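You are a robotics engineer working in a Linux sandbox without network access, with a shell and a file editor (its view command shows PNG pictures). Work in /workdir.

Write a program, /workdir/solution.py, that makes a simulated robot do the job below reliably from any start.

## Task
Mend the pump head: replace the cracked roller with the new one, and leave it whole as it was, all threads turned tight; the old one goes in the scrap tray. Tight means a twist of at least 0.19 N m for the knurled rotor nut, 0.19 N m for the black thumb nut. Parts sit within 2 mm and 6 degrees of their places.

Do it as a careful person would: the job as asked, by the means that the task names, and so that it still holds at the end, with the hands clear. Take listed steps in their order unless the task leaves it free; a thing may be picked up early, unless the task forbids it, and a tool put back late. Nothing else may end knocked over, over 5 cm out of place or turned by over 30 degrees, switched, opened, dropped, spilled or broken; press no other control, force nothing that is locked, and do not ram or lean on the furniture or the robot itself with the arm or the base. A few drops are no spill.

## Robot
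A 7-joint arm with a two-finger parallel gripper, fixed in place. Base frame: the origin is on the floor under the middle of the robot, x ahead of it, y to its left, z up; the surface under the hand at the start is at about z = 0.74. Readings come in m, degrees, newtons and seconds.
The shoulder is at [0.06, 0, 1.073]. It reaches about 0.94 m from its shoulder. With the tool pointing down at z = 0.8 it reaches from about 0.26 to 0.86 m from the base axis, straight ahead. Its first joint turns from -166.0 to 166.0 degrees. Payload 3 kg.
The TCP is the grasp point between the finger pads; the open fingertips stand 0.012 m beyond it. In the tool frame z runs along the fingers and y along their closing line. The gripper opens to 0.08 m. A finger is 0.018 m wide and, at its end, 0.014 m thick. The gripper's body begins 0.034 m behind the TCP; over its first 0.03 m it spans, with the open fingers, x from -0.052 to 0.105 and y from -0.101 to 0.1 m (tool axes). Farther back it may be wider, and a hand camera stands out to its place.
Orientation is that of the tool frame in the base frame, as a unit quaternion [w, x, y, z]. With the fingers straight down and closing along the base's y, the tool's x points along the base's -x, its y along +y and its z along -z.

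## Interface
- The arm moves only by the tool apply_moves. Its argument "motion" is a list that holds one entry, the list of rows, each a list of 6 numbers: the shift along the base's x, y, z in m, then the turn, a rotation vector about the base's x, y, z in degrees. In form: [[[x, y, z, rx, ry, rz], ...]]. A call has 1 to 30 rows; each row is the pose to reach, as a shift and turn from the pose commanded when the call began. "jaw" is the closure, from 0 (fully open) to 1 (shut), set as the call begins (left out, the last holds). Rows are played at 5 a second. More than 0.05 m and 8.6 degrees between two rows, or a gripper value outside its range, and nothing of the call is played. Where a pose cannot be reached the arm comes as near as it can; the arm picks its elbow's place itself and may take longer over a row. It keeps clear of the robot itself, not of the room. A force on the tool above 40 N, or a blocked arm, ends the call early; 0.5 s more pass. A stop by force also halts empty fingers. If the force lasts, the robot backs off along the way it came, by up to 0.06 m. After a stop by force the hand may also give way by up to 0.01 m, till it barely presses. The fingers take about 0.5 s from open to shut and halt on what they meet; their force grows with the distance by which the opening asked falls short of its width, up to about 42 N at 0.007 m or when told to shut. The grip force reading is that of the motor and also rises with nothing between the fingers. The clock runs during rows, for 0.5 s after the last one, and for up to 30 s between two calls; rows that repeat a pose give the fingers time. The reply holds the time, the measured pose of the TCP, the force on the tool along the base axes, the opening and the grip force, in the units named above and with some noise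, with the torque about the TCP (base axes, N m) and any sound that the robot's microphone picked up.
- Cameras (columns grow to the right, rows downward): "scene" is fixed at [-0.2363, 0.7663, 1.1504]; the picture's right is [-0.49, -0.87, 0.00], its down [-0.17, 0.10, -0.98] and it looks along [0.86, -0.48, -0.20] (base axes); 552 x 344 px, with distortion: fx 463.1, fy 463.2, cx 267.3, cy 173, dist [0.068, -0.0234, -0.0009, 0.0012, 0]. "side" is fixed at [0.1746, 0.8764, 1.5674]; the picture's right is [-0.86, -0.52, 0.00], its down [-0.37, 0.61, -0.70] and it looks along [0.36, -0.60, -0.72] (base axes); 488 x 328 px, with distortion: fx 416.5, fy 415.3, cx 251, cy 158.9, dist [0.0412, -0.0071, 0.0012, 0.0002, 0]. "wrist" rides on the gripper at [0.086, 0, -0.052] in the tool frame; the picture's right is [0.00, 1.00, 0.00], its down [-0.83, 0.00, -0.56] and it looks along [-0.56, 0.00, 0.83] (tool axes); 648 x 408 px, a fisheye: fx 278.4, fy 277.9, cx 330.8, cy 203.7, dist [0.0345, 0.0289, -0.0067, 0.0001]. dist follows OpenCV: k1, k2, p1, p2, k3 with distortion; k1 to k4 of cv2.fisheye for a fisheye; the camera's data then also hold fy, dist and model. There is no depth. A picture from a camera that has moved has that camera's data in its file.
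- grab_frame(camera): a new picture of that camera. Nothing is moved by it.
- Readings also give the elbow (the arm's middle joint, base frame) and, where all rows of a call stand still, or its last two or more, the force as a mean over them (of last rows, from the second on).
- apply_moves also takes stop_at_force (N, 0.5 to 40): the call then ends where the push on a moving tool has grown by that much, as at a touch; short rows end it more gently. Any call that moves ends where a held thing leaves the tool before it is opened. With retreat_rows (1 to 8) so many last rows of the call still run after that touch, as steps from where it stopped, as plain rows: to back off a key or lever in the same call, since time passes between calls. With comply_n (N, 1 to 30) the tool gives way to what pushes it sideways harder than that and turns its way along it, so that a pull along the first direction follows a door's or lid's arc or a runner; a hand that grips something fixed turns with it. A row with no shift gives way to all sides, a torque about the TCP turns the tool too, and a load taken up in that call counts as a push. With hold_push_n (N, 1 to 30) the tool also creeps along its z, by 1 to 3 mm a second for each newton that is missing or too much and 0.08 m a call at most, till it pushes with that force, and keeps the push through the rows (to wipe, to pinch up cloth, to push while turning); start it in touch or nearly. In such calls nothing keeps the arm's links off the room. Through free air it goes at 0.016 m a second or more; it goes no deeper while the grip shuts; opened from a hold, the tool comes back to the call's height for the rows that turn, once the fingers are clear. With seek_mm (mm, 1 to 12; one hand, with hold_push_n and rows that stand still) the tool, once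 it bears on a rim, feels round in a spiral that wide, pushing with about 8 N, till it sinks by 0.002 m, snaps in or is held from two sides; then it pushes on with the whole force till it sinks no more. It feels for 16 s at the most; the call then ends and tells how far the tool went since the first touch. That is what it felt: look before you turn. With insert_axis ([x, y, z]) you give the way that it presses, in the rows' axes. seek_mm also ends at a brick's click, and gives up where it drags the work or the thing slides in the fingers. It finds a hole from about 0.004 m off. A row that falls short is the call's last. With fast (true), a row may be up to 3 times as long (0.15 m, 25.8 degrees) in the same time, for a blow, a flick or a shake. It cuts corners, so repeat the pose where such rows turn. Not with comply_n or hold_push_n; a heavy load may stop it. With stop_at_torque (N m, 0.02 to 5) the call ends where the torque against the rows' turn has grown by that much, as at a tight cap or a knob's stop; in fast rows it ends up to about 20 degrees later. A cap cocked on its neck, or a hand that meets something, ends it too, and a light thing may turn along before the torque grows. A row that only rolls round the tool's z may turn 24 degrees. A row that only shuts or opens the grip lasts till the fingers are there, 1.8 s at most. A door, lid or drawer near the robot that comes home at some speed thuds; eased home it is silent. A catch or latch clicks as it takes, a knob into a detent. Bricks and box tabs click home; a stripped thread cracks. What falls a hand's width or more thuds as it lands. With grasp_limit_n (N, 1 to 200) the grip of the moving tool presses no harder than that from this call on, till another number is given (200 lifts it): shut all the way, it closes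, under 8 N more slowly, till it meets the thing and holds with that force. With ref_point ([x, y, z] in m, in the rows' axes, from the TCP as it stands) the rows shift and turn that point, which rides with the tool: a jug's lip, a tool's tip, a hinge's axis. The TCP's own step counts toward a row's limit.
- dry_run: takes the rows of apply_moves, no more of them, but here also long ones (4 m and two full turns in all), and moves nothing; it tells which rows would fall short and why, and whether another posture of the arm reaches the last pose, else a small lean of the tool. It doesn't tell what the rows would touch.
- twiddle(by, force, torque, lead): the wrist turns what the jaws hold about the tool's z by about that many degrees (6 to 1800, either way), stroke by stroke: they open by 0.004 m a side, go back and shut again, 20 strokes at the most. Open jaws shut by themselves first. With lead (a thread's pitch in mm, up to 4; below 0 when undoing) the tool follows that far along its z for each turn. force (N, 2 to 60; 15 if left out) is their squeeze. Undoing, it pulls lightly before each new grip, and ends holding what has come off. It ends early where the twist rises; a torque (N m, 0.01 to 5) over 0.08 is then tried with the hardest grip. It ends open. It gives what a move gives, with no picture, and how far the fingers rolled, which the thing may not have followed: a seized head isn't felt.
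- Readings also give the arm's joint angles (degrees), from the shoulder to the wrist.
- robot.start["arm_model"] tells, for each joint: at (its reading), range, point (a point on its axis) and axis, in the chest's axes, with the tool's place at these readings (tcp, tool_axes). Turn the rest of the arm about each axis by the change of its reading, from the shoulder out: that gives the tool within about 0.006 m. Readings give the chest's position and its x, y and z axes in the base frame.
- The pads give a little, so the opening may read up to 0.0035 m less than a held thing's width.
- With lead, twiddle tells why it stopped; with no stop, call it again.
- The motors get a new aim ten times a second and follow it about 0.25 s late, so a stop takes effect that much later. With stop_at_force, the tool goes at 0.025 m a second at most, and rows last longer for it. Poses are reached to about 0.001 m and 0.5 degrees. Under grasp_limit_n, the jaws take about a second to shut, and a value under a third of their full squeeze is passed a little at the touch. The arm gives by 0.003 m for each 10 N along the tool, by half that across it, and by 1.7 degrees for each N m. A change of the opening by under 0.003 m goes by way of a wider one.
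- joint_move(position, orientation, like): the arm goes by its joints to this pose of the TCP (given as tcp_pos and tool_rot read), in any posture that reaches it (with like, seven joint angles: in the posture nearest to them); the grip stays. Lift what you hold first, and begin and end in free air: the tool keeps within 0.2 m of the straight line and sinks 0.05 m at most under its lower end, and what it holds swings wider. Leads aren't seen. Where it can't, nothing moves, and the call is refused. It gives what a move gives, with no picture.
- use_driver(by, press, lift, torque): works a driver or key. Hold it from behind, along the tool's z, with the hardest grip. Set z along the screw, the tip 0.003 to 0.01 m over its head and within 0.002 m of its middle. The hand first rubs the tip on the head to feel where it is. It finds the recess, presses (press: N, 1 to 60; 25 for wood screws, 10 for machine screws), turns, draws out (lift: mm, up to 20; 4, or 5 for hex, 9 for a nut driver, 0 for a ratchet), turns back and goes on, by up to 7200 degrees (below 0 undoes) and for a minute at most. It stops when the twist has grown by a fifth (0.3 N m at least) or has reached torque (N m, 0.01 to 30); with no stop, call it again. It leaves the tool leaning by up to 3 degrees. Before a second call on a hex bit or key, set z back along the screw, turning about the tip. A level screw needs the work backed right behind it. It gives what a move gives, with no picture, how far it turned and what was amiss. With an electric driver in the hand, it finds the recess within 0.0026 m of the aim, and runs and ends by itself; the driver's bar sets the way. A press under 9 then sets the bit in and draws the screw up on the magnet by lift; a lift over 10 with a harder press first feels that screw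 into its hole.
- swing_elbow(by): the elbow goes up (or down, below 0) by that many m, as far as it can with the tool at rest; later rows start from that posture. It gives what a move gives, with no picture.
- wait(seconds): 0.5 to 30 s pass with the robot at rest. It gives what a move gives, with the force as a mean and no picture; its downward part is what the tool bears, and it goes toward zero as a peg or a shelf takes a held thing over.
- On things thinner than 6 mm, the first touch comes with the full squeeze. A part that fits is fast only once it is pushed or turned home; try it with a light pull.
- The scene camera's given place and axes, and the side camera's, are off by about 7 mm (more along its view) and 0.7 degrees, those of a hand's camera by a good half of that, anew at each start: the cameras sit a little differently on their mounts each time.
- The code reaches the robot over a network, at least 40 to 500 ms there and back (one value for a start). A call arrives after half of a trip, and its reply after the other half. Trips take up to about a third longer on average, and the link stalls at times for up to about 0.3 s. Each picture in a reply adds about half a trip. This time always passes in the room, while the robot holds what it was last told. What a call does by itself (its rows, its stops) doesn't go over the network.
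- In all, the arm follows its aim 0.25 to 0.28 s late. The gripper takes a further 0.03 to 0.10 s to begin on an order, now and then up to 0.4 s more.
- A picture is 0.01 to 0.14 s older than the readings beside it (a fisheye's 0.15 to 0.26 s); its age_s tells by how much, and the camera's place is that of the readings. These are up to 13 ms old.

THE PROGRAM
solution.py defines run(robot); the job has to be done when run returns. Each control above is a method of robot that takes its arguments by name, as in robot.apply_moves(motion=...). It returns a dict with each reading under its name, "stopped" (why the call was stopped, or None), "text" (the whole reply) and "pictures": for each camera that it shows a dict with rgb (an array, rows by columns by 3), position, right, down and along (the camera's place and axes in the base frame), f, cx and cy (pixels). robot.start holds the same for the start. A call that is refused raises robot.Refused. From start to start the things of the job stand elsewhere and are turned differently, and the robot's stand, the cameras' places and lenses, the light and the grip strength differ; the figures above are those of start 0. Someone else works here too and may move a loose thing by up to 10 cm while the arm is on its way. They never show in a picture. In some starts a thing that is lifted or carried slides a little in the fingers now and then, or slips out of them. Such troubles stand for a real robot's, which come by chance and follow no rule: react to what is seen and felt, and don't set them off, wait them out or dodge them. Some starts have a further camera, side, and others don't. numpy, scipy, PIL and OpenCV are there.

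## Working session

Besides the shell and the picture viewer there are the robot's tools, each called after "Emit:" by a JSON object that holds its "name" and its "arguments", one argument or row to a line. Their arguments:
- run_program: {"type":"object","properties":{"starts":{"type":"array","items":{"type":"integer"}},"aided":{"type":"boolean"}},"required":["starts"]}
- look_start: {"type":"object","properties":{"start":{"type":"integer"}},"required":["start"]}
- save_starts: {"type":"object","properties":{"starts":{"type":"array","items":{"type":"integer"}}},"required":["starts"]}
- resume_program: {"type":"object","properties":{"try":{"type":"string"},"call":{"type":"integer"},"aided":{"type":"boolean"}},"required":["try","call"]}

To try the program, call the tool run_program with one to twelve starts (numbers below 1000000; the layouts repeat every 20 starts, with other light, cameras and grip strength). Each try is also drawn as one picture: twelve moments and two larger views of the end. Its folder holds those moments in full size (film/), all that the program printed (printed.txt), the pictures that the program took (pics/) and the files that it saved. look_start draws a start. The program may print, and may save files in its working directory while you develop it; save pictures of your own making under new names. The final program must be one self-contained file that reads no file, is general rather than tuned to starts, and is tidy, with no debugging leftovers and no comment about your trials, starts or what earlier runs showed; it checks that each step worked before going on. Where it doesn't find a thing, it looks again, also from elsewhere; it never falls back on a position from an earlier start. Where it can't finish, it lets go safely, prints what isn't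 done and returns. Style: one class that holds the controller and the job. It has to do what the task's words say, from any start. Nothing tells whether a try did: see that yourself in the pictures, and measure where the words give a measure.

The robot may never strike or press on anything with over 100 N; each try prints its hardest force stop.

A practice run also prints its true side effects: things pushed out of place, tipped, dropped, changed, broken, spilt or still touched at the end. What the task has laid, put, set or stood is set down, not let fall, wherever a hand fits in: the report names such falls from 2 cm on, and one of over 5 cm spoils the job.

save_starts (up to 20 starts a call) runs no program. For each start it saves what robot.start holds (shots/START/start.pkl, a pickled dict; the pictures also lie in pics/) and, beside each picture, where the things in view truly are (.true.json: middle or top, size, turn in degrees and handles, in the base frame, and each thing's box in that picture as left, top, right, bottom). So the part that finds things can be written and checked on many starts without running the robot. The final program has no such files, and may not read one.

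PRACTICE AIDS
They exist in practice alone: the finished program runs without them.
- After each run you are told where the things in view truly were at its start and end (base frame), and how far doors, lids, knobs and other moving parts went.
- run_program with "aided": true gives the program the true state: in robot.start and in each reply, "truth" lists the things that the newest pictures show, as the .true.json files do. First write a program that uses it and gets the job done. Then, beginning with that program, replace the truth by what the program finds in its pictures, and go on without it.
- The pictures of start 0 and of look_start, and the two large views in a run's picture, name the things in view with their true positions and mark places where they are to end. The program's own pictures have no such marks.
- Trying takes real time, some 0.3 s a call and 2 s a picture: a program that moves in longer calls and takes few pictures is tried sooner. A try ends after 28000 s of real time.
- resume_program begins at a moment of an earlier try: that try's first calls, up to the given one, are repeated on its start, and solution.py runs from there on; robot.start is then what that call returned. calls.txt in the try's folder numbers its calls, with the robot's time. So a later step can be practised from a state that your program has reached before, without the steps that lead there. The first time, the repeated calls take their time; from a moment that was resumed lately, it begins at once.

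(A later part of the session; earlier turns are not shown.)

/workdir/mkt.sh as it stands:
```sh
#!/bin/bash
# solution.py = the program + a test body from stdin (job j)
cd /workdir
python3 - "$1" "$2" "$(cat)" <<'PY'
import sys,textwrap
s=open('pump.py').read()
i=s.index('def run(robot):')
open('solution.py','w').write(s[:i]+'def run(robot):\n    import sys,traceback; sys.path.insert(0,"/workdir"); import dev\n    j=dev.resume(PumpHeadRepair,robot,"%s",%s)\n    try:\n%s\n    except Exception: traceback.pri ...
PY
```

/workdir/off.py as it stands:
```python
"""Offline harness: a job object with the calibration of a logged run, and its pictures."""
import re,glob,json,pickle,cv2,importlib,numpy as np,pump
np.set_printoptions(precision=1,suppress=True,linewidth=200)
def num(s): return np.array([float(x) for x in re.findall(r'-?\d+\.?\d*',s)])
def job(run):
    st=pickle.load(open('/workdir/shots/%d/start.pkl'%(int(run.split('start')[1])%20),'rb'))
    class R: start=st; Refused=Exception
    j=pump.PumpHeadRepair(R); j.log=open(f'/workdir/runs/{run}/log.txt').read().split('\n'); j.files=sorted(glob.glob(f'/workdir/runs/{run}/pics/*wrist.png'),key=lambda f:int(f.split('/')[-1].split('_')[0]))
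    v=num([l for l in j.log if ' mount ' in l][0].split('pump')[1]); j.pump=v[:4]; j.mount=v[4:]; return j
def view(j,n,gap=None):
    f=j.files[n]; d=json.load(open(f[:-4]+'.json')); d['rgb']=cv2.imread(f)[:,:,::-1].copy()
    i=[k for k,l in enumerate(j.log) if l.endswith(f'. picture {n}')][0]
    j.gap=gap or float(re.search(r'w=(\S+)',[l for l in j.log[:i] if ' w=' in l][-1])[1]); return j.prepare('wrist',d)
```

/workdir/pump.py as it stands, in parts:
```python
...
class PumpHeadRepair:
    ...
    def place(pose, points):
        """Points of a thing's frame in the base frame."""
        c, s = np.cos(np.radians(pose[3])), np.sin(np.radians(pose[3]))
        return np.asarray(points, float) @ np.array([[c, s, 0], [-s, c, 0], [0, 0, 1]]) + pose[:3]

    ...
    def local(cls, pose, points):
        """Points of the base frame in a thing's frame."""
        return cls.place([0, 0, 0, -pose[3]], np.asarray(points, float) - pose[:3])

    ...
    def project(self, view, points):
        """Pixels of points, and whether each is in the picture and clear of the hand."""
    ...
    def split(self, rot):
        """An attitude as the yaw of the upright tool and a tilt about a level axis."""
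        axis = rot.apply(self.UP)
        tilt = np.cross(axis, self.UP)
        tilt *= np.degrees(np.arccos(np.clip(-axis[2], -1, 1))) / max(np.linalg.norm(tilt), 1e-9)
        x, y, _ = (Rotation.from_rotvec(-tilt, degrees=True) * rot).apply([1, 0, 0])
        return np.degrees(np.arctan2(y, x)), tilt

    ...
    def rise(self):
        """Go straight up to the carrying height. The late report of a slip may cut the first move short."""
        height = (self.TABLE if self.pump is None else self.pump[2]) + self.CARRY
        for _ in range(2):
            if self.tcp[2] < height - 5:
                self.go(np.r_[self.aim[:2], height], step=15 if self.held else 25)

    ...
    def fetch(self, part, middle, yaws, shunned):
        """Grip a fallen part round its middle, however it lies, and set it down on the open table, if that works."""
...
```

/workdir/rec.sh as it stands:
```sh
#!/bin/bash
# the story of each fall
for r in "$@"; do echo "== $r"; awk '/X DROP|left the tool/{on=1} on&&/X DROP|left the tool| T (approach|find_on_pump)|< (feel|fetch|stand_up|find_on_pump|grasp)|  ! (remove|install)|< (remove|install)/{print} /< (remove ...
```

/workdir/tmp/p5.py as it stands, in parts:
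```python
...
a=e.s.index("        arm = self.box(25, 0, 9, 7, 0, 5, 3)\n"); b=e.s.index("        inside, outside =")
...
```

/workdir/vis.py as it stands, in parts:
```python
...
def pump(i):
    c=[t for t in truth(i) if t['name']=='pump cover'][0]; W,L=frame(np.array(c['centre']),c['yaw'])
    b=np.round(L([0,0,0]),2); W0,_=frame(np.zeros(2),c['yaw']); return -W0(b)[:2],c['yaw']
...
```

Emit:
{"name": "run_program", "arguments": {
  "starts": [167,168,169,170,171,172,173,174,175,176,177,178],
  "aided": true
}}

```text
start 167: the program ran to its end; ended at 1130 s after 678 calls; force stops 0; side effects: none; picture: runs/036_start167/film.png
truly, at the start (base frame, m): roller middle [0.563, 0.464, 0.831], turned -45.0 degrees; roller middle [0.519, 0.452, 0.831], turned -45.0 degrees; roller middle [0.274, 0.603, 0.753], turned 174.0 degrees; rotor plate middle [0.548, 0.449, 0.853], turned -45.0 degrees; pump cover middle [0.544, 0.445, 0.899], turned -45.0 degrees; nylon spacer middle [0.496, 0.494, 0.897], turned -45.0 degrees; knurled rotor nut middle [0.544, 0.445, 0.868], turned -45.0 degrees; black thumb nut middle [0.496, 0.494, 0.907], turned -45.0 degrees; black thumb nut middle [0.593, 0.397, 0.907], turned -45.0 degrees; cracked roller middle [0.551, 0.42, 0.831], turned -45.0 degrees; scrap top [0.716, 0.289, 0.744], turned -74.0 degrees; roller pump middle [0.544, 0.445, 0.826], turned -45.0 degrees
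truly, at the end (base frame, m): roller middle [0.563, 0.464, 0.831], turned -45.0 degrees; roller middle [0.519, 0.452, 0.831], turned -45.0 degrees; roller middle [0.552, 0.421, 0.831], turned -122.0 degrees; rotor plate middle [0.507, 0.408, 0.82], turned -47.0 degrees; pump cover middle [0.264, 0.426, 0.751], turned -45.0 degrees; nylon spacer middle [0.45, 0.197, 0.744], turned -44.0 degrees; nylon spacer middle [0.495, 0.148, 0.744], turned -47.0 degrees; knurled rotor nut middle [0.39, 0.353, 0.746], turned 17.0 degrees; black thumb nut middle [0.345, 0.294, 0.746], turned 109.0 degrees; black thumb nut middle [0.397, 0.246, 0.746], turned 44.0 degrees; cracked roller middle [0.716, 0.29, 0.757], turned -135.0 degrees; scrap top [0.716, 0.289, 0.744], turned -74.0 degrees; spares dish middle [0.389, 0.573, 0.746], turned -39.0 degrees; roller pump middle [0.545, 0.446, 0.826], turned -45.0 degrees
the new roller slipped out of the fingers
the rotor plate slipped out of the fingers
Stopped: the rotor plate is lost or lies where the fingers cannot get at it. Not done: fit the rotor plate; fit the rotor nut; fit the cover; fit the spacer; fit the spacer; fit the thumb nut; fit the thumb nut.

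start 168: the program ran to its end; ended at 1764 s after 1036 calls; force stops 0; side effects: none; picture: runs/036_start168/film.png
truly, at the start (base frame, m): roller middle [0.669, 0.429, 0.831], turned -45.0 degrees; roller middle [0.625, 0.417, 0.831], turned -45.0 degrees; roller middle [0.593, 0.592, 0.753], turned -54.0 degrees; rotor plate middle [0.654, 0.414, 0.853], turned -45.0 degrees; pump cover middle [0.651, 0.41, 0.899], turned -45.0 degrees; nylon spacer middle [0.602, 0.459, 0.897], turned -45.0 degrees; nylon spacer middle [0.699, 0.361, 0.897], turned -45.0 degrees; knurled rotor nut middle [0.651, 0.41, 0.868], turned -45.0 degrees; black thumb nut middle [0.602, 0.459, 0.907], turned -45.0 degrees; black thumb nut middle [0.699, 0.361, 0.907], turned -45.0 degrees; cracked roller middle [0.657, 0.385, 0.831], turned -45.0 degrees; scrap top [0.827, 0.197, 0.744], turned -60.0 degrees; spares dish middle [0.495, 0.537, 0.746], turned -39.0 degrees
truly, at the end (base frame, m): roller middle [0.669, 0.426, 0.831], turned -46.0 degrees; roller middle [0.626, 0.415, 0.831], turned -46.0 degrees; roller middle [0.657, 0.382, 0.831], turned -16.0 degrees; rotor plate middle [0.655, 0.412, 0.853], turned -46.0 degrees; pump cover middle [0.651, 0.407, 0.899], turned -47.0 degrees; nylon spacer middle [0.603, 0.457, 0.897], turned -40.0 degrees; nylon spacer middle [0.699, 0.358, 0.897], turned -46.0 degrees; knurled rotor nut middle [0.65, 0.408, 0.868], turned 173.0 degrees; black thumb nut middle [0.602, 0.458, 0.907], turned -93.0 degrees; black thumb nut middle [0.698, 0.358, 0.907], turned 173.0 degrees; cracked roller middle [0.828, 0.198, 0.757], turned -165.0 degrees; scrap top [0.827, 0.197, 0.744], turned -60.0 degrees;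 roller pump middle [0.65, 0.408, 0.826], turned -46.0 degrees; spares dish middle [0.495, 0.537, 0.746], turned -39.0 degrees; pump leaflet middle [0.869, 0.64, 0.873], turned -47.0 degrees
the cover slipped out of the fingers
the new roller slipped out of the fingers
the thumb nut slipped out of the fingers
The pump head is mended.

start 169: the program ran to its end; ended at 1544 s after 941 calls; force stops 0; side effects: rp nut on the floor; picture: runs/036_start169/film.png
truly, at the start (base frame, m): roller middle [0.563, 0.464, 0.831], turned -45.0 degrees; roller middle [0.519, 0.452, 0.831], turned -45.0 degrees; roller middle [0.482, 0.677, 0.753], turned 90.0 degrees; rotor plate middle [0.548, 0.449, 0.853], turned -45.0 degrees; pump cover middle [0.544, 0.445, 0.899], turned -45.0 degrees; nylon spacer middle [0.496, 0.494, 0.897], turned -45.0 degrees; nylon spacer middle [0.593, 0.397, 0.897], turned -45.0 degrees; knurled rotor nut middle [0.544, 0.445, 0.868], turned -45.0 degrees; black thumb nut middle [0.496, 0.494, 0.907], turned -45.0 degrees; black thumb nut middle [0.593, 0.397, 0.907], turned -45.0 degrees; cracked roller middle [0.551, 0.42, 0.831], turned -45.0 degrees; scrap top [0.752, 0.316, 0.744], turned -26.0 degrees
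truly, at the end (base frame, m): roller middle [0.562, 0.463, 0.831], turned -45.0 degrees; roller middle [0.519, 0.451, 0.831], turned -45.0 degrees; roller middle [0.551, 0.42, 0.831], turned -180.0 degrees; rotor plate middle [0.547, 0.449, 0.853], turned -45.0 degrees; pump cover middle [0.544, 0.444, 0.899], turned -45.0 degrees; nylon spacer middle [0.495, 0.493, 0.897], turned -45.0 degrees; knurled rotor nut middle [0.544, 0.445, 0.868], turned -162.0 degrees; black thumb nut middle [-0.009, 0.275, 0.013], turned 51.0 degrees; black thumb nut middle [0.593, 0.397, 0.907], turned -172.0 degrees; cracked roller middle [0.752, 0.316, 0.757], turned -134.0 degrees; scrap top [0.752, 0.316, 0.744], turned -26.0 degrees; roller pump middle [0.544, 0.445, 0.826], turned -45.0 degrees; scrap tray middle [0.752, 0.316, 0.751], turned -26.0 degrees; pump leaflet middle [0.698, 0.726, 0.873], turned -43.0 degrees; spares dish middle [0.389, 0.573, 0.746], turned -39.0 degrees
the rotor nut slipped out of the fingers
the cover slipped out of the fingers
Stopped: the thumb nut is lost or lies where the fingers cannot get at it. Not done: fit the thumb nut.

start 170: the program ran to its end; ended at 1890 s after 1061 calls; force stops 0; side effects: rp base was pushed out of place; picture: runs/036_start170/film.png
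truly, at the start (base frame, m): roller middle [0.598, 0.429, 0.831], turned -45.0 degrees; roller middle [0.555, 0.417, 0.831], turned -45.0 degrees; roller middle [0.457, 0.357, 0.753], turned -73.0 degrees; rotor plate middle [0.584, 0.414, 0.853], turned -45.0 degrees; pump cover middle [0.58, 0.41, 0.899], turned -45.0 degrees; nylon spacer middle [0.531, 0.459, 0.897], turned -45.0 degrees; nylon spacer middle [0.629, 0.361, 0.897], turned -45.0 degrees; knurled rotor nut middle [0.58, 0.41, 0.868], turned -45.0 degrees; black thumb nut middle [0.531, 0.459, 0.907], turned -45.0 degrees; black thumb nut middle [0.629, 0.361, 0.907], turned -45.0 degrees; cracked roller middle [0.587, 0.385, 0.831], turned -45.0 degrees; scrap top [0.79, 0.222, 0.744], turned -67.0 degrees
truly, at the end (base frame, m): roller middle [0.641, 0.381, 0.831], turned -45.0 degrees; roller middle [0.598, 0.369, 0.831], turned -45.0 degrees; roller middle [0.629, 0.338, 0.831], turned -168.0 degrees; rotor plate middle [0.626, 0.367, 0.853], turned -46.0 degrees; pump cover middle [0.623, 0.363, 0.899], turned -45.0 degrees; nylon spacer middle [0.574, 0.412, 0.897], turned -45.0 degrees; nylon spacer middle [0.67, 0.313, 0.897], turned -46.0 degrees; knurled rotor nut middle [0.622, 0.363, 0.868], turned 171.0 degrees; black thumb nut middle [0.574, 0.412, 0.907], turned 77.0 degrees; black thumb nut middle [0.671, 0.314, 0.907], turned 175.0 degrees; cracked roller middle [0.79, 0.219, 0.757], turned 155.0 degrees; scrap top [0.79, 0.222, 0.744], turned -67.0 degrees; roller pump middle [0.622, 0.363, 0.826], turned -45.0 degrees; pump leaflet middle [0.732, 0.647, 0.873], turned -54.0 degrees; spares dish middle [0.424, 0.537, 0.746], turned -39.0 degrees; scrap tray middle [0.79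, 0.222, 0.751], turned -67.0 degrees
the rotor plate slipped out of the fingers
the cracked roller slipped out of the fingers
the thumb nut slipped out of the fingers
The pump head is mended.

start 171: the program ran to its end; ended at 2006 s after 1141 calls; force stops 0; side effects: none; picture: runs/036_start171/film.png
truly, at the start (base frame, m): roller middle [0.12, 0.626, 0.831], turned 0.0 degrees; roller middle [0.098, 0.587, 0.831], turned 0.0 degrees; roller middle [0.094, 0.47, 0.753], turned -12.0 degrees; rotor plate middle [0.12, 0.605, 0.853], turned 0.0 degrees; pump cover middle [0.12, 0.6, 0.899], turned 0.0 degrees; nylon spacer middle [0.051, 0.6, 0.897], turned 0.0 degrees; nylon spacer middle [0.189, 0.6, 0.897], turned 0.0 degrees; knurled rotor nut middle [0.12, 0.6, 0.868], turned 0.0 degrees; black thumb nut middle [0.051, 0.6, 0.907], turned 0.0 degrees; black thumb nut middle [0.189, 0.6, 0.907], turned 0.0 degrees; cracked roller middle [0.143, 0.587, 0.831], turned 0.0 degrees; scrap top [0.372, 0.695, 0.744], turned 12.0 degrees; roller pump middle [0.12, 0.6, 0.826], turned 0.0 degrees
truly, at the end (base frame, m): roller middle [0.12, 0.624, 0.831], turned 0.0 degrees; roller middle [0.097, 0.585, 0.831], turned 0.0 degrees; roller middle [0.142, 0.586, 0.831], turned 135.0 degrees; rotor plate middle [0.119, 0.604, 0.853], turned 0.0 degrees; pump cover middle [0.12, 0.598, 0.899], turned 0.0 degrees; nylon spacer middle [0.051, 0.598, 0.897], turned 1.0 degrees; nylon spacer middle [0.188, 0.598, 0.897], turned 0.0 degrees; knurled rotor nut middle [0.119, 0.598, 0.868], turned -141.0 degrees; black thumb nut middle [0.05, 0.598, 0.907], turned 64.0 degrees; black thumb nut middle [0.188, 0.598, 0.907], turned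 -28.0 degrees; cracked roller middle [0.376, 0.695, 0.757], turned -155.0 degrees; scrap top [0.372, 0.695, 0.744], turned 12.0 degrees; roller pump middle [0.119, 0.598, 0.826], turned 0.0 degrees; spares dish middle [-0.08, 0.58, 0.746], turned 6.0 degrees; pump leaflet middle [0.168, 0.897, 0.873], turned -2.0 degrees
the cover slipped out of the fingers
the cracked roller slipped out of the fingers
the rotor plate slipped out of the fingers
The pump head is mended.

start 172: the program ran to its end; ended at 1733 s after 956 calls; force stops 0; side effects: none; picture: runs/036_start172/film.png
truly, at the start (base frame, m): roller middle [0.598, 0.358, 0.831], turned -45.0 degrees; roller middle [0.555, 0.346, 0.831], turned -45.0 degrees; roller middle [0.464, 0.278, 0.753], turned 40.0 degrees; rotor plate middle [0.584, 0.343, 0.853], turned -45.0 degrees; pump cover middle [0.58, 0.339, 0.899], turned -45.0 degrees; nylon spacer middle [0.531, 0.388, 0.897], turned -45.0 degrees; nylon spacer middle [0.629, 0.291, 0.897], turned -45.0 degrees; knurled rotor nut middle [0.58, 0.339, 0.868], turned -45.0 degrees; black thumb nut middle [0.531, 0.388, 0.907], turned -45.0 degrees; black thumb nut middle [0.629, 0.291, 0.907], turned -45.0 degrees; cracked roller middle [0.587, 0.314, 0.831], turned -45.0 degrees; scrap top [0.683, 0.166, 0.744], turned -154.0 degrees
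truly, at the end (base frame, m): roller middle [0.597, 0.357, 0.831], turned -45.0 degrees; roller middle [0.554, 0.345, 0.831], turned -45.0 degrees; roller middle [0.585, 0.313, 0.831], turned 129.0 degrees; rotor plate middle [0.582, 0.343, 0.853], turned -46.0 degrees; pump cover middle [0.579, 0.338, 0.899], turned -45.0 degrees; nylon spacer middle [0.531, 0.387, 0.897], turned -46.0 degrees; nylon spacer middle [0.628, 0.29, 0.897], turned -57.0 degrees; knurled rotor nut middle [0.578, 0.338, 0.868], turned 147.0 degrees; black thumb nut middle [0.53, 0.387, 0.907], turned -71.0 degrees; black thumb nut middle [0.627, 0.29, 0.907], turned -169.0 degrees; cracked roller middle [0.682, 0.164, 0.757], turned -63.0 degrees; scrap top [0.683, 0.165, 0.744], turned -154.0 degrees; roller pump middle [0.578, 0.338, 0.826], turned -45.0 degrees; spares dish middle [0.424, 0.467, 0.746], turned -39.0 degrees; pump leaflet middle [0.813, 0.537, 0.873], turned -48.0 degrees; scrap tray middle [0.683, 0.165, 0.751], turned -154.0 degrees
the cracked roller slipped out of the fingers
The pump head is mended.

start 173: the program ran to its end; ended at 1563 s after 905 calls; force stops 0; side effects: none; picture: runs/036_start173/film.png
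truly, at the start (base frame, m): roller middle [0.634, 0.322, 0.831], turned -45.0 degrees; roller middle [0.59, 0.311, 0.831], turned -45.0 degrees; roller middle [0.41, 0.313, 0.753], turned 2.0 degrees; rotor plate middle [0.619, 0.308, 0.853], turned -45.0 degrees; pump cover middle [0.615, 0.304, 0.899], turned -45.0 degrees; nylon spacer middle [0.566, 0.353, 0.897], turned -45.0 degrees; nylon spacer middle [0.664, 0.255, 0.897], turned -45.0 degrees; knurled rotor nut middle [0.615, 0.304, 0.868], turned -45.0 degrees; black thumb nut middle [0.566, 0.353, 0.907], turned -45.0 degrees; black thumb nut middle [0.664, 0.255, 0.907], turned -45.0 degrees; cracked roller middle [0.622, 0.279, 0.831], turned -45.0 degrees; scrap top [0.663, 0.071, 0.744], turned -20.0 degrees
truly, at the end (base frame, m): roller middle [0.634, 0.321, 0.831], turned -45.0 degrees; roller middle [0.59, 0.309, 0.831], turned -45.0 degrees; roller middle [0.622, 0.278, 0.831], turned -73.0 degrees; rotor plate middle [0.619, 0.306, 0.853], turned -46.0 degrees; pump cover middle [0.615, 0.303, 0.899], turned -45.0 degrees; nylon spacer middle [0.566, 0.351, 0.897], turned -34.0 degrees; nylon spacer middle [0.665, 0.255, 0.897], turned -21.0 degrees; knurled rotor nut middle [0.615, 0.303, 0.868], turned 154.0 degrees; black thumb nut middle [0.567, 0.352, 0.907], turned -75.0 degrees; black thumb nut middle [0.664, 0.254, 0.907], turned -175.0 degrees; cracked roller middle [0.662, 0.071, 0.757], turned -135.0 degrees; scrap top [0.663, 0.071, 0.744], turned -20.0 degrees; roller pump middle [0.615, 0.303, 0.826], turned -45.0 degrees; spares dish middle [0.46, 0.431, 0.746], turned -39.0 degrees; pump leaflet middle [0.831, 0.462, 0.873], turned -51.0 degrees; scrap tray middle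 [0.663, 0.071, 0.751], turned -20.0 degrees
the rotor plate slipped out of the fingers
the new roller slipped out of the fingers
The pump head is mended.

start 174: the program ran to its end; ended at 1828 s after 1012 calls; force stops 0; side effects: none; picture: runs/036_start174/film.png
truly, at the start (base frame, m): roller middle [0.563, 0.393, 0.831], turned -45.0 degrees; roller middle [0.519, 0.381, 0.831], turned -45.0 degrees; roller middle [0.611, 0.499, 0.753], turned 179.0 degrees; rotor plate middle [0.548, 0.378, 0.853], turned -45.0 degrees; pump cover middle [0.544, 0.375, 0.899], turned -45.0 degrees; nylon spacer middle [0.496, 0.424, 0.897], turned -45.0 degrees; nylon spacer middle [0.593, 0.326, 0.897], turned -45.0 degrees; knurled rotor nut middle [0.544, 0.375, 0.868], turned -45.0 degrees; black thumb nut middle [0.496, 0.424, 0.907], turned -45.0 degrees; black thumb nut middle [0.593, 0.326, 0.907], turned -45.0 degrees; cracked roller middle [0.551, 0.35, 0.831], turned -45.0 degrees; scrap top [0.698, 0.187, 0.744], turned -64.0 degrees
truly, at the end (base frame, m): roller middle [0.563, 0.392, 0.831], turned -45.0 degrees; roller middle [0.519, 0.381, 0.831], turned -45.0 degrees; roller middle [0.551, 0.349, 0.831], turned -76.0 degrees; rotor plate middle [0.547, 0.378, 0.853], turned -45.0 degrees; pump cover middle [0.545, 0.374, 0.899], turned -45.0 degrees; nylon spacer middle [0.496, 0.422, 0.897], turned -48.0 degrees; nylon spacer middle [0.593, 0.325, 0.897], turned -44.0 degrees; knurled rotor nut middle [0.544, 0.374, 0.868], turned 165.0 degrees; black thumb nut middle [0.495, 0.423, 0.907], turned -70.0 degrees; black thumb nut middle [0.593, 0.325, 0.907], turned -98.0 degrees; cracked roller middle [0.698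, 0.185, 0.757], turned -163.0 degrees; scrap top [0.698, 0.187, 0.744], turned -64.0 degrees; roller pump middle [0.544, 0.374, 0.826], turned -45.0 degrees; spares dish middle [0.389, 0.502, 0.746], turned -39.0 degrees; pump leaflet middle [0.746, 0.597, 0.873], turned -49.0 degrees; scrap tray middle [0.698, 0.187, 0.751], turned -64.0 degrees
the cracked roller slipped out of the fingers
the cover slipped out of the fingers
The pump head is mended.

start 175: the program ran to its end; ended at 2019 s after 987 calls; force stops 0; side effects: none; picture: runs/036_start175/film.png
truly, at the start (base frame, m): roller middle [0.669, 0.429, 0.831], turned -45.0 degrees; roller middle [0.625, 0.417, 0.831], turned -45.0 degrees; roller middle [0.434, 0.44, 0.753], turned 13.0 degrees; rotor plate middle [0.654, 0.414, 0.853], turned -45.0 degrees; pump cover middle [0.651, 0.41, 0.899], turned -45.0 degrees; nylon spacer middle [0.602, 0.459, 0.897], turned -45.0 degrees; nylon spacer middle [0.699, 0.361, 0.897], turned -45.0 degrees; knurled rotor nut middle [0.651, 0.41, 0.868], turned -45.0 degrees; black thumb nut middle [0.602, 0.459, 0.907], turned -45.0 degrees; black thumb nut middle [0.699, 0.361, 0.907], turned -45.0 degrees; cracked roller middle [0.657, 0.385, 0.831], turned -45.0 degrees; scrap top [0.766, 0.26, 0.744], turned -72.0 degrees
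truly, at the end (base frame, m): roller middle [0.669, 0.427, 0.831], turned -45.0 degrees; roller middle [0.625, 0.416, 0.831], turned -45.0 degrees; roller middle [0.657, 0.384, 0.831], turned 102.0 degrees; rotor plate middle [0.645, 0.411, 0.853], turned 75.0 degrees; pump cover middle [0.651, 0.409, 0.899], turned -46.0 degrees; nylon spacer middle [0.602, 0.458, 0.897], turned -46.0 degrees; nylon spacer middle [0.699, 0.36, 0.897], turned -45.0 degrees; knurled rotor nut middle [0.65, 0.409, 0.868], turned 128.0 degrees; black thumb nut middle [0.602, 0.458, 0.907], turned -172.0 degrees; black thumb nut middle [0.699, 0.36, 0.907], turned 165.0 degrees; cracked roller middle [0.768, 0.257, 0.757], turned 30.0 degrees; scrap top [0.766, 0.26, 0.744], turned -72.0 degrees; roller pump middle [0.65, 0.409, 0.826], turned -45.0 degrees; pump leaflet middle [0.744, 0.604, 0.873], turned -48.0 degrees; spares dish middle [0.495, 0.537, 0.746], turned -39.0 degrees; scrap tray middle [0.766, 0.26, 0.751], turned -72.0 degrees
the rotor plate slipped out of the fingers
the cracked roller slipped out of the fingers
the rotor nut slipped out of the fingers
The pump head is mended.

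start 176: the program ran to its end; ended at 1573 s after 948 calls; force stops 0; side effects: none; picture: runs/036_start176/film.png
truly, at the start (base frame, m): roller middle [0.634, 0.393, 0.831], turned -45.0 degrees; roller middle [0.59, 0.381, 0.831], turned -45.0 degrees; roller middle [0.397, 0.336, 0.757], turned 126.0 degrees; rotor plate middle [0.619, 0.378, 0.853], turned -45.0 degrees; pump cover middle [0.615, 0.375, 0.899], turned -45.0 degrees; nylon spacer middle [0.566, 0.424, 0.897], turned -45.0 degrees; nylon spacer middle [0.664, 0.326, 0.897], turned -45.0 degrees; knurled rotor nut middle [0.615, 0.375, 0.868], turned -45.0 degrees; black thumb nut middle [0.566, 0.424, 0.907], turned -45.0 degrees; black thumb nut middle [0.664, 0.326, 0.907], turned -45.0 degrees; cracked roller middle [0.622, 0.35, 0.831], turned -45.0 degrees; scrap top [0.69, 0.151, 0.744], turned -54.0 degrees
truly, at the end (base frame, m): roller middle [0.635, 0.391, 0.831], turned -46.0 degrees; roller middle [0.591, 0.38, 0.831], turned -46.0 degrees; roller middle [0.622, 0.348, 0.831], turned -145.0 degrees; rotor plate middle [0.62, 0.376, 0.853], turned -46.0 degrees; pump cover middle [0.616, 0.374, 0.899], turned -46.0 degrees; nylon spacer middle [0.568, 0.422, 0.897], turned -44.0 degrees; nylon spacer middle [0.664, 0.324, 0.897], turned -81.0 degrees; knurled rotor nut middle [0.616, 0.373, 0.868], turned 139.0 degrees; black thumb nut middle [0.568, 0.422, 0.907], turned -87.0 degrees; black thumb nut middle [0.664, 0.324, 0.907], turned 171.0 degrees; cracked roller middle [0.689, 0.153, 0.757], turned 135.0 degrees; scrap top [0.69, 0.151, 0.744], turned -54.0 degrees; roller pump middle [0.616, 0.373, 0.826], turned -46.0 degrees; spares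 dish middle [0.424, 0.344, 0.746], turned -72.0 degrees; pump leaflet middle [0.822, 0.552, 0.873], turned -58.0 degrees; scrap tray middle [0.69, 0.151, 0.751], turned -54.0 degrees
the thumb nut slipped out of the fingers
the spacer slipped out of the fingers
the cracked roller slipped out of the fingers
The pump head is mended.

start 177: the program ran to its end; ended at 1589 s after 979 calls; force stops 0; side effects: rp worn was dropped, not set down; picture: runs/036_start177/film.png
truly, at the start (base frame, m): roller middle [0.626, -0.17, 0.831], turned -90.0 degrees; roller middle [0.587, -0.147, 0.831], turned -90.0 degrees; roller middle [0.583, 0.071, 0.757], turned -120.0 degrees; rotor plate middle [0.605, -0.17, 0.853], turned -90.0 degrees; pump cover middle [0.6, -0.17, 0.899], turned -90.0 degrees; nylon spacer middle [0.6, -0.101, 0.897], turned -90.0 degrees; nylon spacer middle [0.6, -0.239, 0.897], turned -90.0 degrees; knurled rotor nut middle [0.6, -0.17, 0.868], turned -90.0 degrees; black thumb nut middle [0.6, -0.101, 0.907], turned -90.0 degrees; black thumb nut middle [0.6, -0.239, 0.907], turned -90.0 degrees; cracked roller middle [0.587, -0.193, 0.831], turned -90.0 degrees; scrap top [0.542, -0.452, 0.744], turned -74.0 degrees; roller pump middle [0.6, -0.17, 0.826], turned -90.0 degrees
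truly, at the end (base frame, m): roller middle [0.623, -0.171, 0.831], turned -90.0 degrees; roller middle [0.585, -0.148, 0.831], turned -91.0 degrees; roller middle [0.584, -0.193, 0.831], turned -14.0 degrees; rotor plate middle [0.602, -0.171, 0.853], turned -91.0 degrees; pump cover middle [0.598, -0.17, 0.899], turned -90.0 degrees; nylon spacer middle [0.598, -0.102, 0.897], turned -87.0 degrees; nylon spacer middle [0.596, -0.239, 0.897], turned -91.0 degrees; knurled rotor nut middle [0.597, -0.17, 0.868], turned 155.0 degrees; black thumb nut middle [0.598, -0.101, 0.907], turned -66.0 degrees; black thumb nut middle [0.597, -0.239, 0.907], turned -102.0 degrees; cracked roller middle [0.451, -0.224, 0.753], turned 7.0 degrees; scrap top [0.542, -0.452, 0.744], turned -74.0 degrees; roller pump middle [0.597, -0.17, 0.826], turned -91.0 degrees; pump leaflet middle [0.814, -0.062, 0.873], turned -93.0 degrees; spares dish middle [0.558, 0.055, 0.746], turned -102.0 degrees
the cover slipped out of the fingers
the rotor nut slipped out of the fingers
the cracked roller slipped out of the fingers
Not done: put the cracked roller in the scrap tray (the cracked roller is lost or lies where the fingers cannot get at it).
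The pump head is mended.

start 178: the program ran to its end; ended at 1881 s after 1088 calls; force stops 0; side effects: rp worn was dropped, not set down; picture: runs/036_start178/film.png
truly, at the start (base frame, m): roller middle [0.17, 0.626, 0.831], turned 0.0 degrees; roller middle [0.148, 0.587, 0.831], turned 0.0 degrees; roller middle [0.15, 0.493, 0.753], turned 6.0 degrees; rotor plate middle [0.17, 0.605, 0.853], turned 0.0 degrees; pump cover middle [0.17, 0.6, 0.899], turned 0.0 degrees; nylon spacer middle [0.101, 0.6, 0.897], turned 0.0 degrees; nylon spacer middle [0.239, 0.6, 0.897], turned 0.0 degrees; knurled rotor nut middle [0.17, 0.6, 0.868], turned 0.0 degrees; black thumb nut middle [0.101, 0.6, 0.907], turned 0.0 degrees; black thumb nut middle [0.239, 0.6, 0.907], turned 0.0 degrees; cracked roller middle [0.193, 0.587, 0.831], turned 0.0 degrees; scrap top [0.434, 0.623, 0.744], turned -29.0 degrees
truly, at the end (base frame, m): roller middle [0.17, 0.625, 0.831], turned 0.0 degrees; roller middle [0.148, 0.586, 0.831], turned 0.0 degrees; roller middle [0.192, 0.586, 0.831], turned 85.0 degrees; rotor plate middle [0.17, 0.604, 0.853], turned 0.0 degrees; pump cover middle [0.171, 0.599, 0.899], turned 0.0 degrees; nylon spacer middle [0.101, 0.599, 0.897], turned -76.0 degrees; nylon spacer middle [0.24, 0.599, 0.897], turned -1.0 degrees; knurled rotor nut middle [0.17, 0.599, 0.868], turned -139.0 degrees; black thumb nut middle [0.101, 0.599, 0.907], turned 31.0 degrees; black thumb nut middle [0.239, 0.599, 0.907], turned -47.0 degrees; cracked roller middle [0.402, 0.612, 0.76], turned -60.0 degrees; scrap top [0.434, 0.624, 0.744], turned -29.0 degrees; roller pump middle [0.17, 0.599, 0.826], turned 0.0 degrees;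 spares dish middle [-0.03, 0.58, 0.746], turned 6.0 degrees; pump leaflet middle [0.112, 0.894, 0.873], turned 3.0 degrees
the spacer slipped out of the fingers
the cracked roller slipped out of the fingers
Not done: put the cracked roller in the scrap tray (the cracked roller is lost or lies where the fingers cannot get at it).
the thumb nut slipped out of the fingers
The pump head is mended.
```

```bash
cd /workdir; grep -E " pump \[|X DROP|left the tool" runs/036_start170/log.txt | sed -E 's/ +/ /g' | cut -c1-90 | awk '{k=$3 $4 $5 $6 $7; if(k!=p) print; p=k}' | head -50; ./rec.sh runs/036_start170 | head -50
```

```text
 24 31.1 pump [579.8 410.3 739.7 315. ] mount [ 3.5 -1.1 2.6 0.1 0.4 0.2]
 123 197.4 pump [578.8 410.4 739.7 315.3]
 194 329.3 pump [578.8 409.7 739.7 315. ]
 369 625.9 X DROP rotor plate [ 14.7 -63. 148.5]
 375 633.2 pump [578.8 409.7 739.7 315. ]
 498 877.3 X DROP cracked roller [ 32.3 -11.1 204.9]
 504 884.1 pump [578.8 409.7 739.7 315. ]
 558 990.0 pump [622.6 365.2 739.7 316. ]
 794 1414.2 pump [622.5 362.6 739.7 314.4]
 945 1674.0 X DROP thumb nut [ -80.1 -105.1 150.7]
 952 1686.2 pump [622.5 362.6 739.7 314.4]
== runs/036_start170
369 X DROP rotor plate [ 14.7 -63. 148.5]
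382 < feel rotor plate = None
391 < find_on_pump rotor plate = None
405 T approach rotor plate inverted [ -69.2 -150.1 0. ] err [-2.2 5.5 0.7] tilt 178
428 T approach rotor plate inverted [ 259.1 -197.8 0. ] err [ 4.2 3.6 -0.3] tilt 180
463 T approach rotor plate rotor plate [ 255.9 -152.6 0. ] err [-4.1 -3.2 -0.3] tilt 0
473 < remove rotor plate = None
498 X DROP cracked roller [ 32.3 -11.1 204.9]
509 < feel cracked roller = None
518 T find_on_pump cracked roller [ 49.1 -4. 103.2] err [-0.2 0.2 -0.1] tilt 180
531 < fetch cracked roller = True
540 T approach cracked roller cracked roller [ 260.9 -197.6 0. ] err [ 0.6 0.5 -0.3] tilt 180
551 < remove cracked roller = None
945 X DROP thumb nut [ -80.1 -105.1 150.7]
957 < feel thumb nut = None
966 < find_on_pump thumb nut = None
977 T approach thumb nut thumb nut [ -80.5 -104.4 0. ] err [ 0.6 0.9 -0.3] tilt 0
998 T approach thumb nut thumb nut [ -36.2 -245.5 0. ] err [-0.2 0.5 -0.3] tilt 0
1060 < feel thumb nut = 0.34
1060 < install thumb nut = None
```

```bash
cd /workdir && ./rec.sh runs/036_start169 | head -30;  ./rec.sh runs/036_start177 | tail -12; ./rec.sh runs/036_start178 | sed -n '/cracked/,$p' | head -24; ./rec.sh runs/036_start167 | tail -14
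```

```text
== runs/036_start169
330 X DROP rotor nut [ -40.8 -163.5 76.2]
341 < feel rotor nut = None
350 < find_on_pump rotor nut = None
361 T approach rotor nut rotor nut [ 24.9 -198.1 0. ] err [ 0.3 -0.2 -0.3] tilt 0
369 < remove rotor nut = None
631 X DROP cover [-37.5 -44.3 204.9]
644 < feel cover = None
661 T approach cover cover [ -70.6 -194.2 0. ] err [ 0.4 0.3 -0.3] tilt 0
681 < feel cover = 0.26
681 < install cover = None
360 T approach rotor nut rotor nut [-46.3 -98.2 0. ] err [ 0.9 0. -0.1] tilt 0
377 T approach rotor nut rotor nut [ -44.5 -173.8 0. ] err [ 0.3 0. -0.1] tilt 0
385 < remove rotor nut = None
441 X DROP cracked roller [ 66.8 -19.9 211.8]
451 < feel cracked roller = None
460 < find_on_pump cracked roller = None
547 ! remove RuntimeError('the cracked roller is lost or lies where the fingers cannot get at it')
556 < feel cracked roller = None
565 < find_on_pump cracked roller = None
585 T approach new roller new roller [-241.7 -17.4 5.6] err [-0.2 0.5 1.4] tilt 0
605 < feel new roller = -0.06
605 < install new roller = None
415 X DROP cracked roller [211.1 15.2 120.1]
426 < feel cracked roller = None
435 < find_on_pump cracked roller = None
558 ! remove RuntimeError('the cracked roller is lost or lies where the fingers cannot get at it')
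567 < feel cracked roller = None
576 < find_on_pump cracked roller = None
596 T approach new roller new roller [ -20.8 -106. 0.4] err [-86.6 7.7 -0.3] tilt 0
600 < grasp new roller = False
615 T approach new roller new roller [ 66. -112.4 0. ] err [ 0.3 1.8 -0.7] tilt 0
632 T approach new roller new roller [ 122.8 -177.4 0. ] err [ 0.4 1.2 -0.7] tilt 0
655 < feel new roller = 0.53
655 < install new roller = None
994 . apply 21 [ -54.9 -121.6 148. ] j7=-95 F=[-0.7 -0.3 -1.2] Mz=0.04 w=0.1 r 14: the held thing left the tool; the commanded pos
1004 < feel thumb nut = None
1013 < find_on_pump thumb nut = None
1024 T approach thumb nut thumb nut [ -43.2 -170.2 0. ] err [-0.1 0.7 -0.7] tilt 0
1087 < feel thumb nut = 0.63
1087 < install thumb nut = None
497 X DROP rotor plate [ 3.7 -14.2 179.7]
508 < feel rotor plate = None
517 T find_on_pump rotor plate [ 1.5 -55.5 77. ] err [ 6.6 1.2 -3.4] tilt 180
524 < fetch rotor plate = False
534 T find_on_pump rotor plate [ 1.5 -55.5 77. ] err [ 6.6 1.2 -3.4] tilt 180
541 < fetch rotor plate = False
551 T find_on_pump rotor plate [ 1.5 -55.5 77. ] err [ 6.6 1.2 -3.4] tilt 180
558 < fetch rotor plate = False
571 T find_on_pump rotor plate [ 0. -55.5 77. ] err [ 5.6 2.3 -3.4] tilt 180
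579 < fetch rotor plate = False
590 T find_on_pump rotor plate [ 1.5 -54. 77. ] err [ 7.7 2.3 -3.4] tilt 180
597 < fetch rotor plate = False
642 < fetch rotor plate = False
677 ! install RuntimeError('the rotor plate is lost or lies where the fingers cannot get at it')
```

```bash
cd /workdir && awk '$1>=518 && $1<=559' runs/036_start170/log.txt | grep -vE "picture|recognise|candidates" | sed -E 's/ +/ /g' | cut -c1-170
```

```text
 518 908.1 < find_on_pump cracked roller = [610.8 372.2 842.9] cpu 1.3
 518 908.1 T find_on_pump cracked roller [ 49.1 -4. 103.2] err [-0.2 0.2 -0.1] tilt 180
 518 908.1 > fetch cracked roller [610.8 372.2 842.9] arr ()
 518 908.1 < stance cracked roller = (330.00, 15) cpu 0.0
 518 908.1 > free_spot cracked roller
 519 912.6 . apply 11 [ 126. -225.2 214.6] j7=-26 F=[ 0.4 0. -0.5] Mz=0.01 w=9.8 
 520 913.9 . wait {'seconds': 0.6} [ 125.8 -224.9 214.6] j7=-26 F=[ 0.1 -0.2 -0. ] Mz=-0.03 w=9.8 [ 4 -2 16 140 1 42 -26]
 521 913.9 < free_spot cracked roller = [621.3 84.4 739.7 315. ] cpu 0.1
 522 917.8 . apply 15 {'jaw': np.float64(0.5)} [ 52.5 -5.3 213.8] j7=-92 F=[-0.4 -0.3 0.6] Mz=-0.01 w=39.9 
 523 924.5 . apply 30 {'stop_at_force': 3} [ 52.2 -3.8 126. ] j7=-87 F=[ 0.5 0. -0.1] Mz=-0.04 w=39.9 
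 524 926.7 . apply 8 {'stop_at_force': 3} [ 51.1 -5.1 108.2] j7=-85 F=[-1. -0.4 0.2] Mz=-0.03 w=39.9 
 525 928.0 . apply 2 {'jaw': 1.0} [ 51.1 -5.1 108.2] j7=-85 F=[-0.2 -0. 0.1] Mz=-0.01 w=21.5 
 526 930.1 . apply 7 {'stop_at_force': 8} [ 49.8 -5.9 122.9] j7=-86 F=[-0.3 0.9 0. ] Mz=0.02 w=21.5 
 526 930.1 < stance cracked roller = (585.00, 15) cpu 0.0
 526 930.1 > park 585.00
 526 930.1 > carry [621.3 84.5 766.7] rot
 527 932.3 . apply 7 [ 51.7 -5.4 210.4] j7=-92 F=[-0.2 0.6 0.9] Mz=-0.03 w=21.5 
 528 936.6 . apply 18 [ 261. -200.6 73.5] j7=-24 F=[ 0. -1. 0.5] Mz=-0.01 w=21.5 
 528 936.6 < carry = None cpu 0.0
 528 936.6 > put_down [621.3 84.5 766.7]
 529 939.5 . apply 11 {'stop_at_force': 4} [ 259.1 -199.3 36.2] j7=-22 F=[0.2 0.4 0.4] Mz=0.02 w=21.5 
 530 943.2 . apply 21 {'stop_at_force': 3} [ 260.6 -199.6 18. ] j7=-22 F=[-0.8 0.5 0. ] Mz=0.03 w=21.5 r 15: TOUCH 
 531 944.4 . apply 2 {'jaw': 0.6} [ 260.2 -199.2 18.2] j7=-22 F=[-0. -0.1 -0.1] Mz=0.03 w=32.2 
 531 944.4 < put_down = True cpu 0.0
 531 944.4 < park = None cpu 0.0
 531 944.4 < fetch cracked roller = True cpu 0.2
 531 944.4 > pick_up cracked roller 3 postures
 531 944.4 > approach cracked roller 3 postures ()
 532 946.9 . apply 9 [ 259.1 -201.7 213.6] j7=-27 F=[0.4 0. 0.4] Mz=-0.01 w=32.2 
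 533 948.1 . apply 3 [ 261. -200.7 215.4] j7=-35 F=[1.1 0. 0.5] Mz=0.0 w=32.2 
 534 949.4 . wait {'seconds': 0.6} [ 261. -200.7 215.2] j7=-35 F=[-0. -0.2 -0.1] Mz=0.01 w=32.2 [ 0 12 8 122 -3 47 -35]
 535 949.4 < stance cracked roller = (585.00, 0) cpu 0.0
 536 951.1 . apply 2 {'jaw': 0.6} [ 260.9 -196.9 215.4] j7=-34 F=[1. 0.9 0.3] Mz=-0.03 w=32.2 
 537 957.8 . apply 30 {'stop_at_force': 4} [ 262.3 -195.8 83.2] j7=-32 F=[ 0.3 -0.4 0. ] Mz=0.01 w=32.2 
 538 958.8 . apply 2 {'stop_at_force': 4} [ 260.7 -197. 83.4] j7=-32 F=[-0.1 -0.1 0.8] Mz=-0.03 w=32.2 
 539 960.1 . wait {'seconds': 0.6} [ 260.7 -197. 83.3] j7=-32 F=[-0. -0. -0.2] Mz=0.0 w=32.2 [ 2 27 7 123 -6 31 -32]
 540 960.1 < approach cracked roller = (cracked roller, 585.00, 0) cpu 1.2
 540 960.1 T approach cracked roller cracked roller [ 260.9 -197.6 0. ] err [ 0.6 0.5 -0.3] tilt 180
 540 960.1 > grasp cracked roller [623.6 85.5 767.7] rot
 541 964.1 . apply 12 {'stop_at_force': 4} [ 261.6 -197. 42.3] j7=-31 F=[ 0.5 0.3 -0.3] Mz=0.01 w=32.2 
 542 965.4 . apply 3 {'stop_at_force': 5} [ 260.7 -197.8 42.3] j7=-31 F=[ 0.7 -0.3 0.2] Mz=0.0 w=32.2 
 543 967.2 . apply 6 {'stop_at_force': 4} [ 261. -198. 28.1] j7=-31 F=[ 0. -0.7 0. ] Mz=0.01 w=32.2 
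 544 968.5 . apply 2 {'jaw': 1.0} [ 261. -198.1 28.1] j7=-31 F=[-0.1 0.2 -0. ] Mz=-0.01 w=20.7 
 544 968.5 < grasp cracked roller = True cpu 0.0
 544 968.5 < pick_up cracked roller = True cpu 1.2
 544 968.5 < retrieve cracked roller = None cpu 2.7
 544 968.5 > discard
 544 968.5 < stance cracked roller = (585.00, 0) cpu 0.0
 544 968.5 > carry [789.3 220.9 771.8] rot
 545 970.2 . apply 5 [ 258.3 -198.6 75.4] j7=-32 F=[-0.2 -0.5 0.3] Mz=0.02 w=20.7 
 546 973.1 . apply 11 [281.4 17.8 75.9] j7=-25 F=[-0.4 1.5 -0.7] Mz=-0.01 w=20.7 
 546 973.1 < carry = None cpu 0.0
 547 974.3 . wait {'seconds': 0.6} [281.5 17.7 76.2] j7=-25 F=[-0.1 -0.1 -0.1] Mz=0.0 w=20.7 [ 13 58 7 66 -7 56 -25]
 548 974.3 T inhand cracked roller true [ 0.4 0.2 27.9] believed [-0.6 0. 28.1] tilt 180 twist 70.0
 548 974.3 < labels = ([789.8 221.3 739.7 110. ]) cpu 0.0
 548 974.3 > put_down [789.3 220.9 771.8]
 549 977.2 . apply 10 {'stop_at_force': 4} [284. 14.7 40.2] j7=-25 F=[ 0.6 -0.1 0.2] Mz=0.02 w=20.7 
 550 979.6 . apply 24 {'stop_at_force': 3} [284.1 14.9 31.9] j7=-25 F=[ 0.4 -0.2 0.3] Mz=-0.01 w=20.7 r 9: TOUCH 
 551 980.9 . apply 2 {'jaw': 0.6} [284.1 14.9 31.8] j7=-25 F=[-0.1 -0. -0.1] Mz=0.03 w=31.9 
 551 980.9 < put_down = True cpu 0.0
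 551 980.9 < discard = None cpu 0.1
 551 980.9 < remove cracked roller = None cpu 3.0
 551 980.9 > install new roller
 551 980.9 > track_pump
 552 983.3 . apply 9 [282.9 12.6 213. ] j7=-26 F=[0.7 1. 0.4] Mz=-0.03 w=31.9 
 553 986.0 . apply 10 [ -1.7 2.1 214.2] j7=-2 F=[ 0.9 -0.8 0.1] Mz=-0.01 w=31.9 
 554 987.2 . wait {'seconds': 0.6} [ -1.4 2. 213.9] j7=-2 F=[-0. 0.2 0. ] Mz=-0.01 w=31.9 [27 27 13 99 -7 54 -2]
 556 988.8 . apply 3 [ 0.4 0.9 215.7] j7=-9 F=[-0.2 -0.2 -0.8] Mz=-0.03 w=31.9 
 557 990.0 . wait {'seconds': 0.6} [ -0. 1. 215.9] j7=-9 F=[-0. -0.1 -0.3] Mz=0.0 w=31.9 [23 28 12 97 -7 55 -9]
 558 990.0 < track_pump = view cpu 0.1
 558 990.0 pump [622.6 365.2 739.7 316. ]
 559 991.7 . apply 4 [ 95.3 2.1 240.3] j7=-17 F=[-1.3 0.6 -0.3] Mz=0.0 w=31.9 
```

```bash
cd /workdir && awk '$1>=509 && $1<=559' runs/036_start170/log.txt | grep picture | awk '{printf "%s:%s ",$1,$NF}'; python3 - <<'P'
import off,cv2,numpy as np,re
j=off.job('036_start170'); j.pump=np.array([578.8,409.7,739.7,315.])
ns=[int(l.split()[-1]) for l in j.log if '. picture' in l and 517<=int(l.split()[0])<=556]
ims=[]
for n in ns:
    v=off.view(j,n); im=v['rgb'].astype(np.uint8).copy()
    px,seen=j.project(v,j.place(j.pump,j.pump_solid))
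    for (x,y),s in zip(px,seen):
        if s: cv2.circle(im,(int(x),int(y)),1,(255,0,255),-1)
    cv2.putText(im,str(n),(5,25),0,0.8,(255,255,0),2); ims.append(im)
cv2.imwrite('tmp/a.png',np.vstack([np.hstack(ims[i:i+2]) for i in (0,2,4)])[:,:,::-1])
P
```

```text
512:76 515:77 518:78 521:79 535:80 540:81 548:82 555:83 558:84 
```

View /workdir/tmp/a.png

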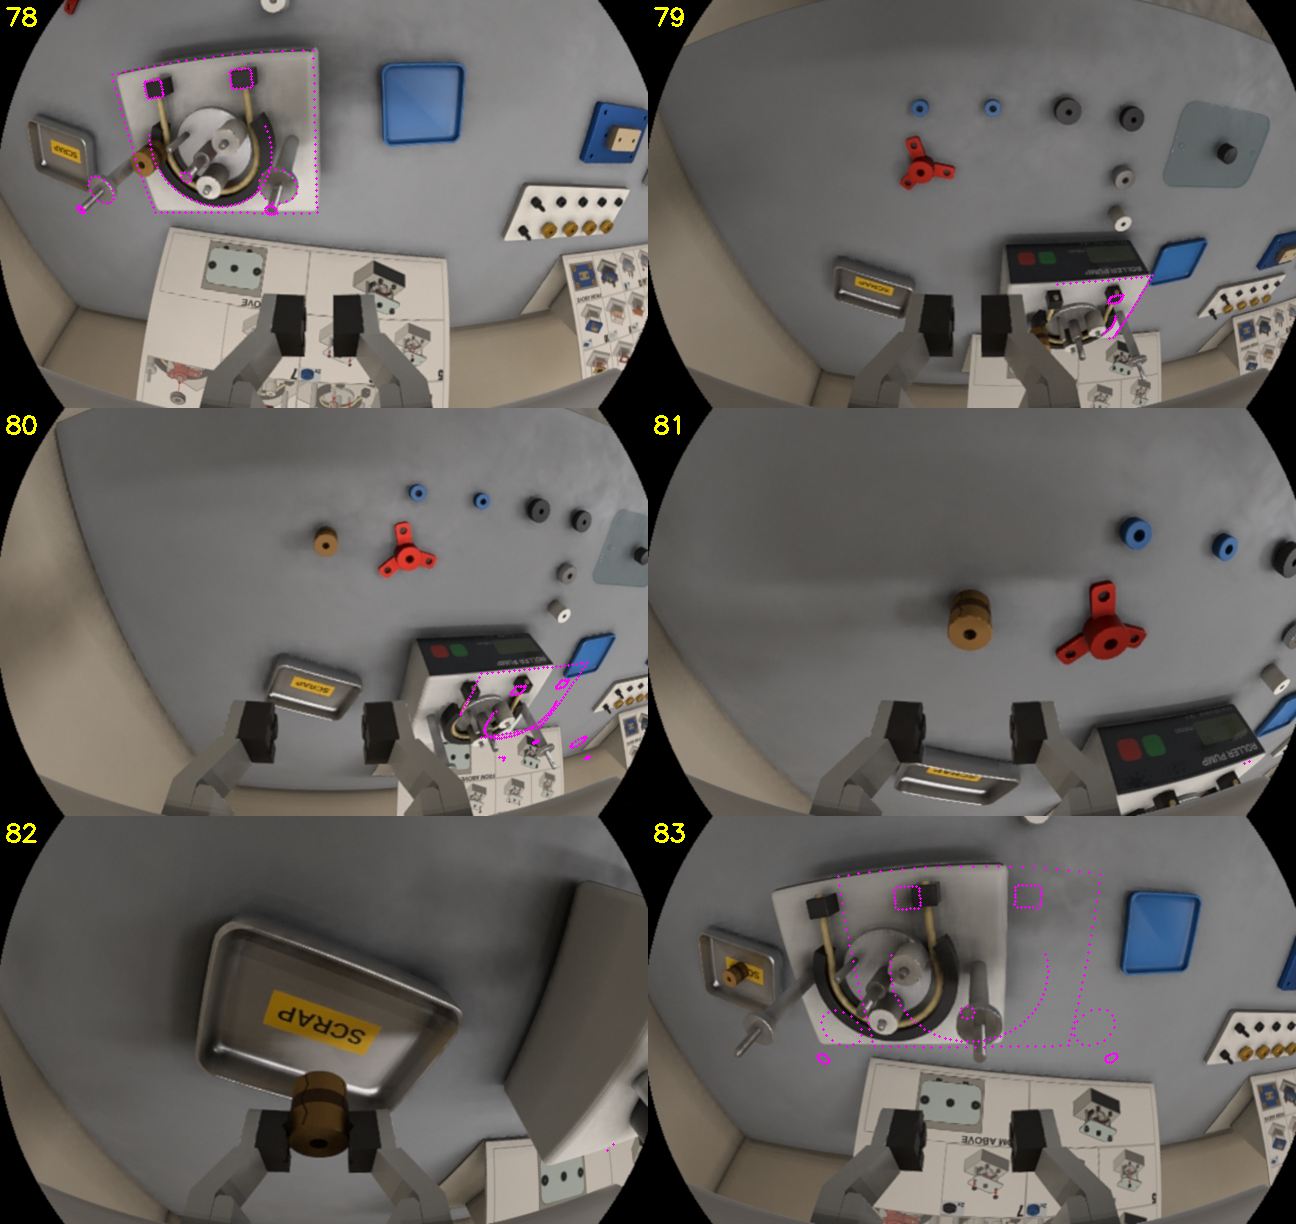

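```bash
cd /workdir && ls runs/036_start170; python3 - <<'P'
import glob,re,numpy as np
for f in sorted(glob.glob('/workdir/runs/0*/log.txt')):
    P=[(l.split()[0],np.array([float(x) for x in re.findall(r'-?\d+\.?\d*',l.split('pump')[1])[:4]])) for l in open(f) if re.search(r'\d +pump \[',l)]
    for (a,p),(b,q) in zip(P,P[1:]):
        if np.hypot(*(p-q)[:2])>8: print(f.split('/')[-2],a,b,(q-p).round(1))
P
./mkt.sh 036_start170 521 <<'P'
import numpy as np
def where(tag):
    r = robot.grab_frame(camera="scene")
    t = [t for t in r["truth"] if t["name"] in ("roller pump", "roller")]
    print(tag, j.local(j.pump, j.tcp).round(), j.reply["ft_force"], [(x["name"], j.local(j.pump, 1000*np.array(x["centre"])).round()) for x in t][-1:])
play = j.play
def spy(rows, *a, **k):
    s = play(rows, *a, **k); where(f"{len(rows)} rows"); return s
j.play = spy
where("begin")
j.old_roller.pose = None
j.free_spot = lambda part: np.array([621.3, 84.4, 739.7, 315.])
j.stance_ = j.stance
calls = []
def stance(*a, **k):
    calls.append(1); return (330., 15) if len(calls) == 1 else (585., 15)
j.stance = stance
j.fetch(j.old_roller, np.array([610.8, 372.2, 842.9]), j.pump[3] + j.YAWS, [])
j.rise()
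P
```

```text
calls.txt
film
film.png
log.txt
pics
printed.txt
solution.py
014_start35 431 460 [12.   4.9  0.   7.4]
019_start7 99 145 [ -0.1 -29.9   0.  -14.9]
020_start12 63 107 [-7.2 -9.5  0.  10. ]
022_start6 577 643 [ 17.8 -10.1   0.   10.5]
036_start170 512 558 [ 43.8 -44.5   0.    1. ]
```

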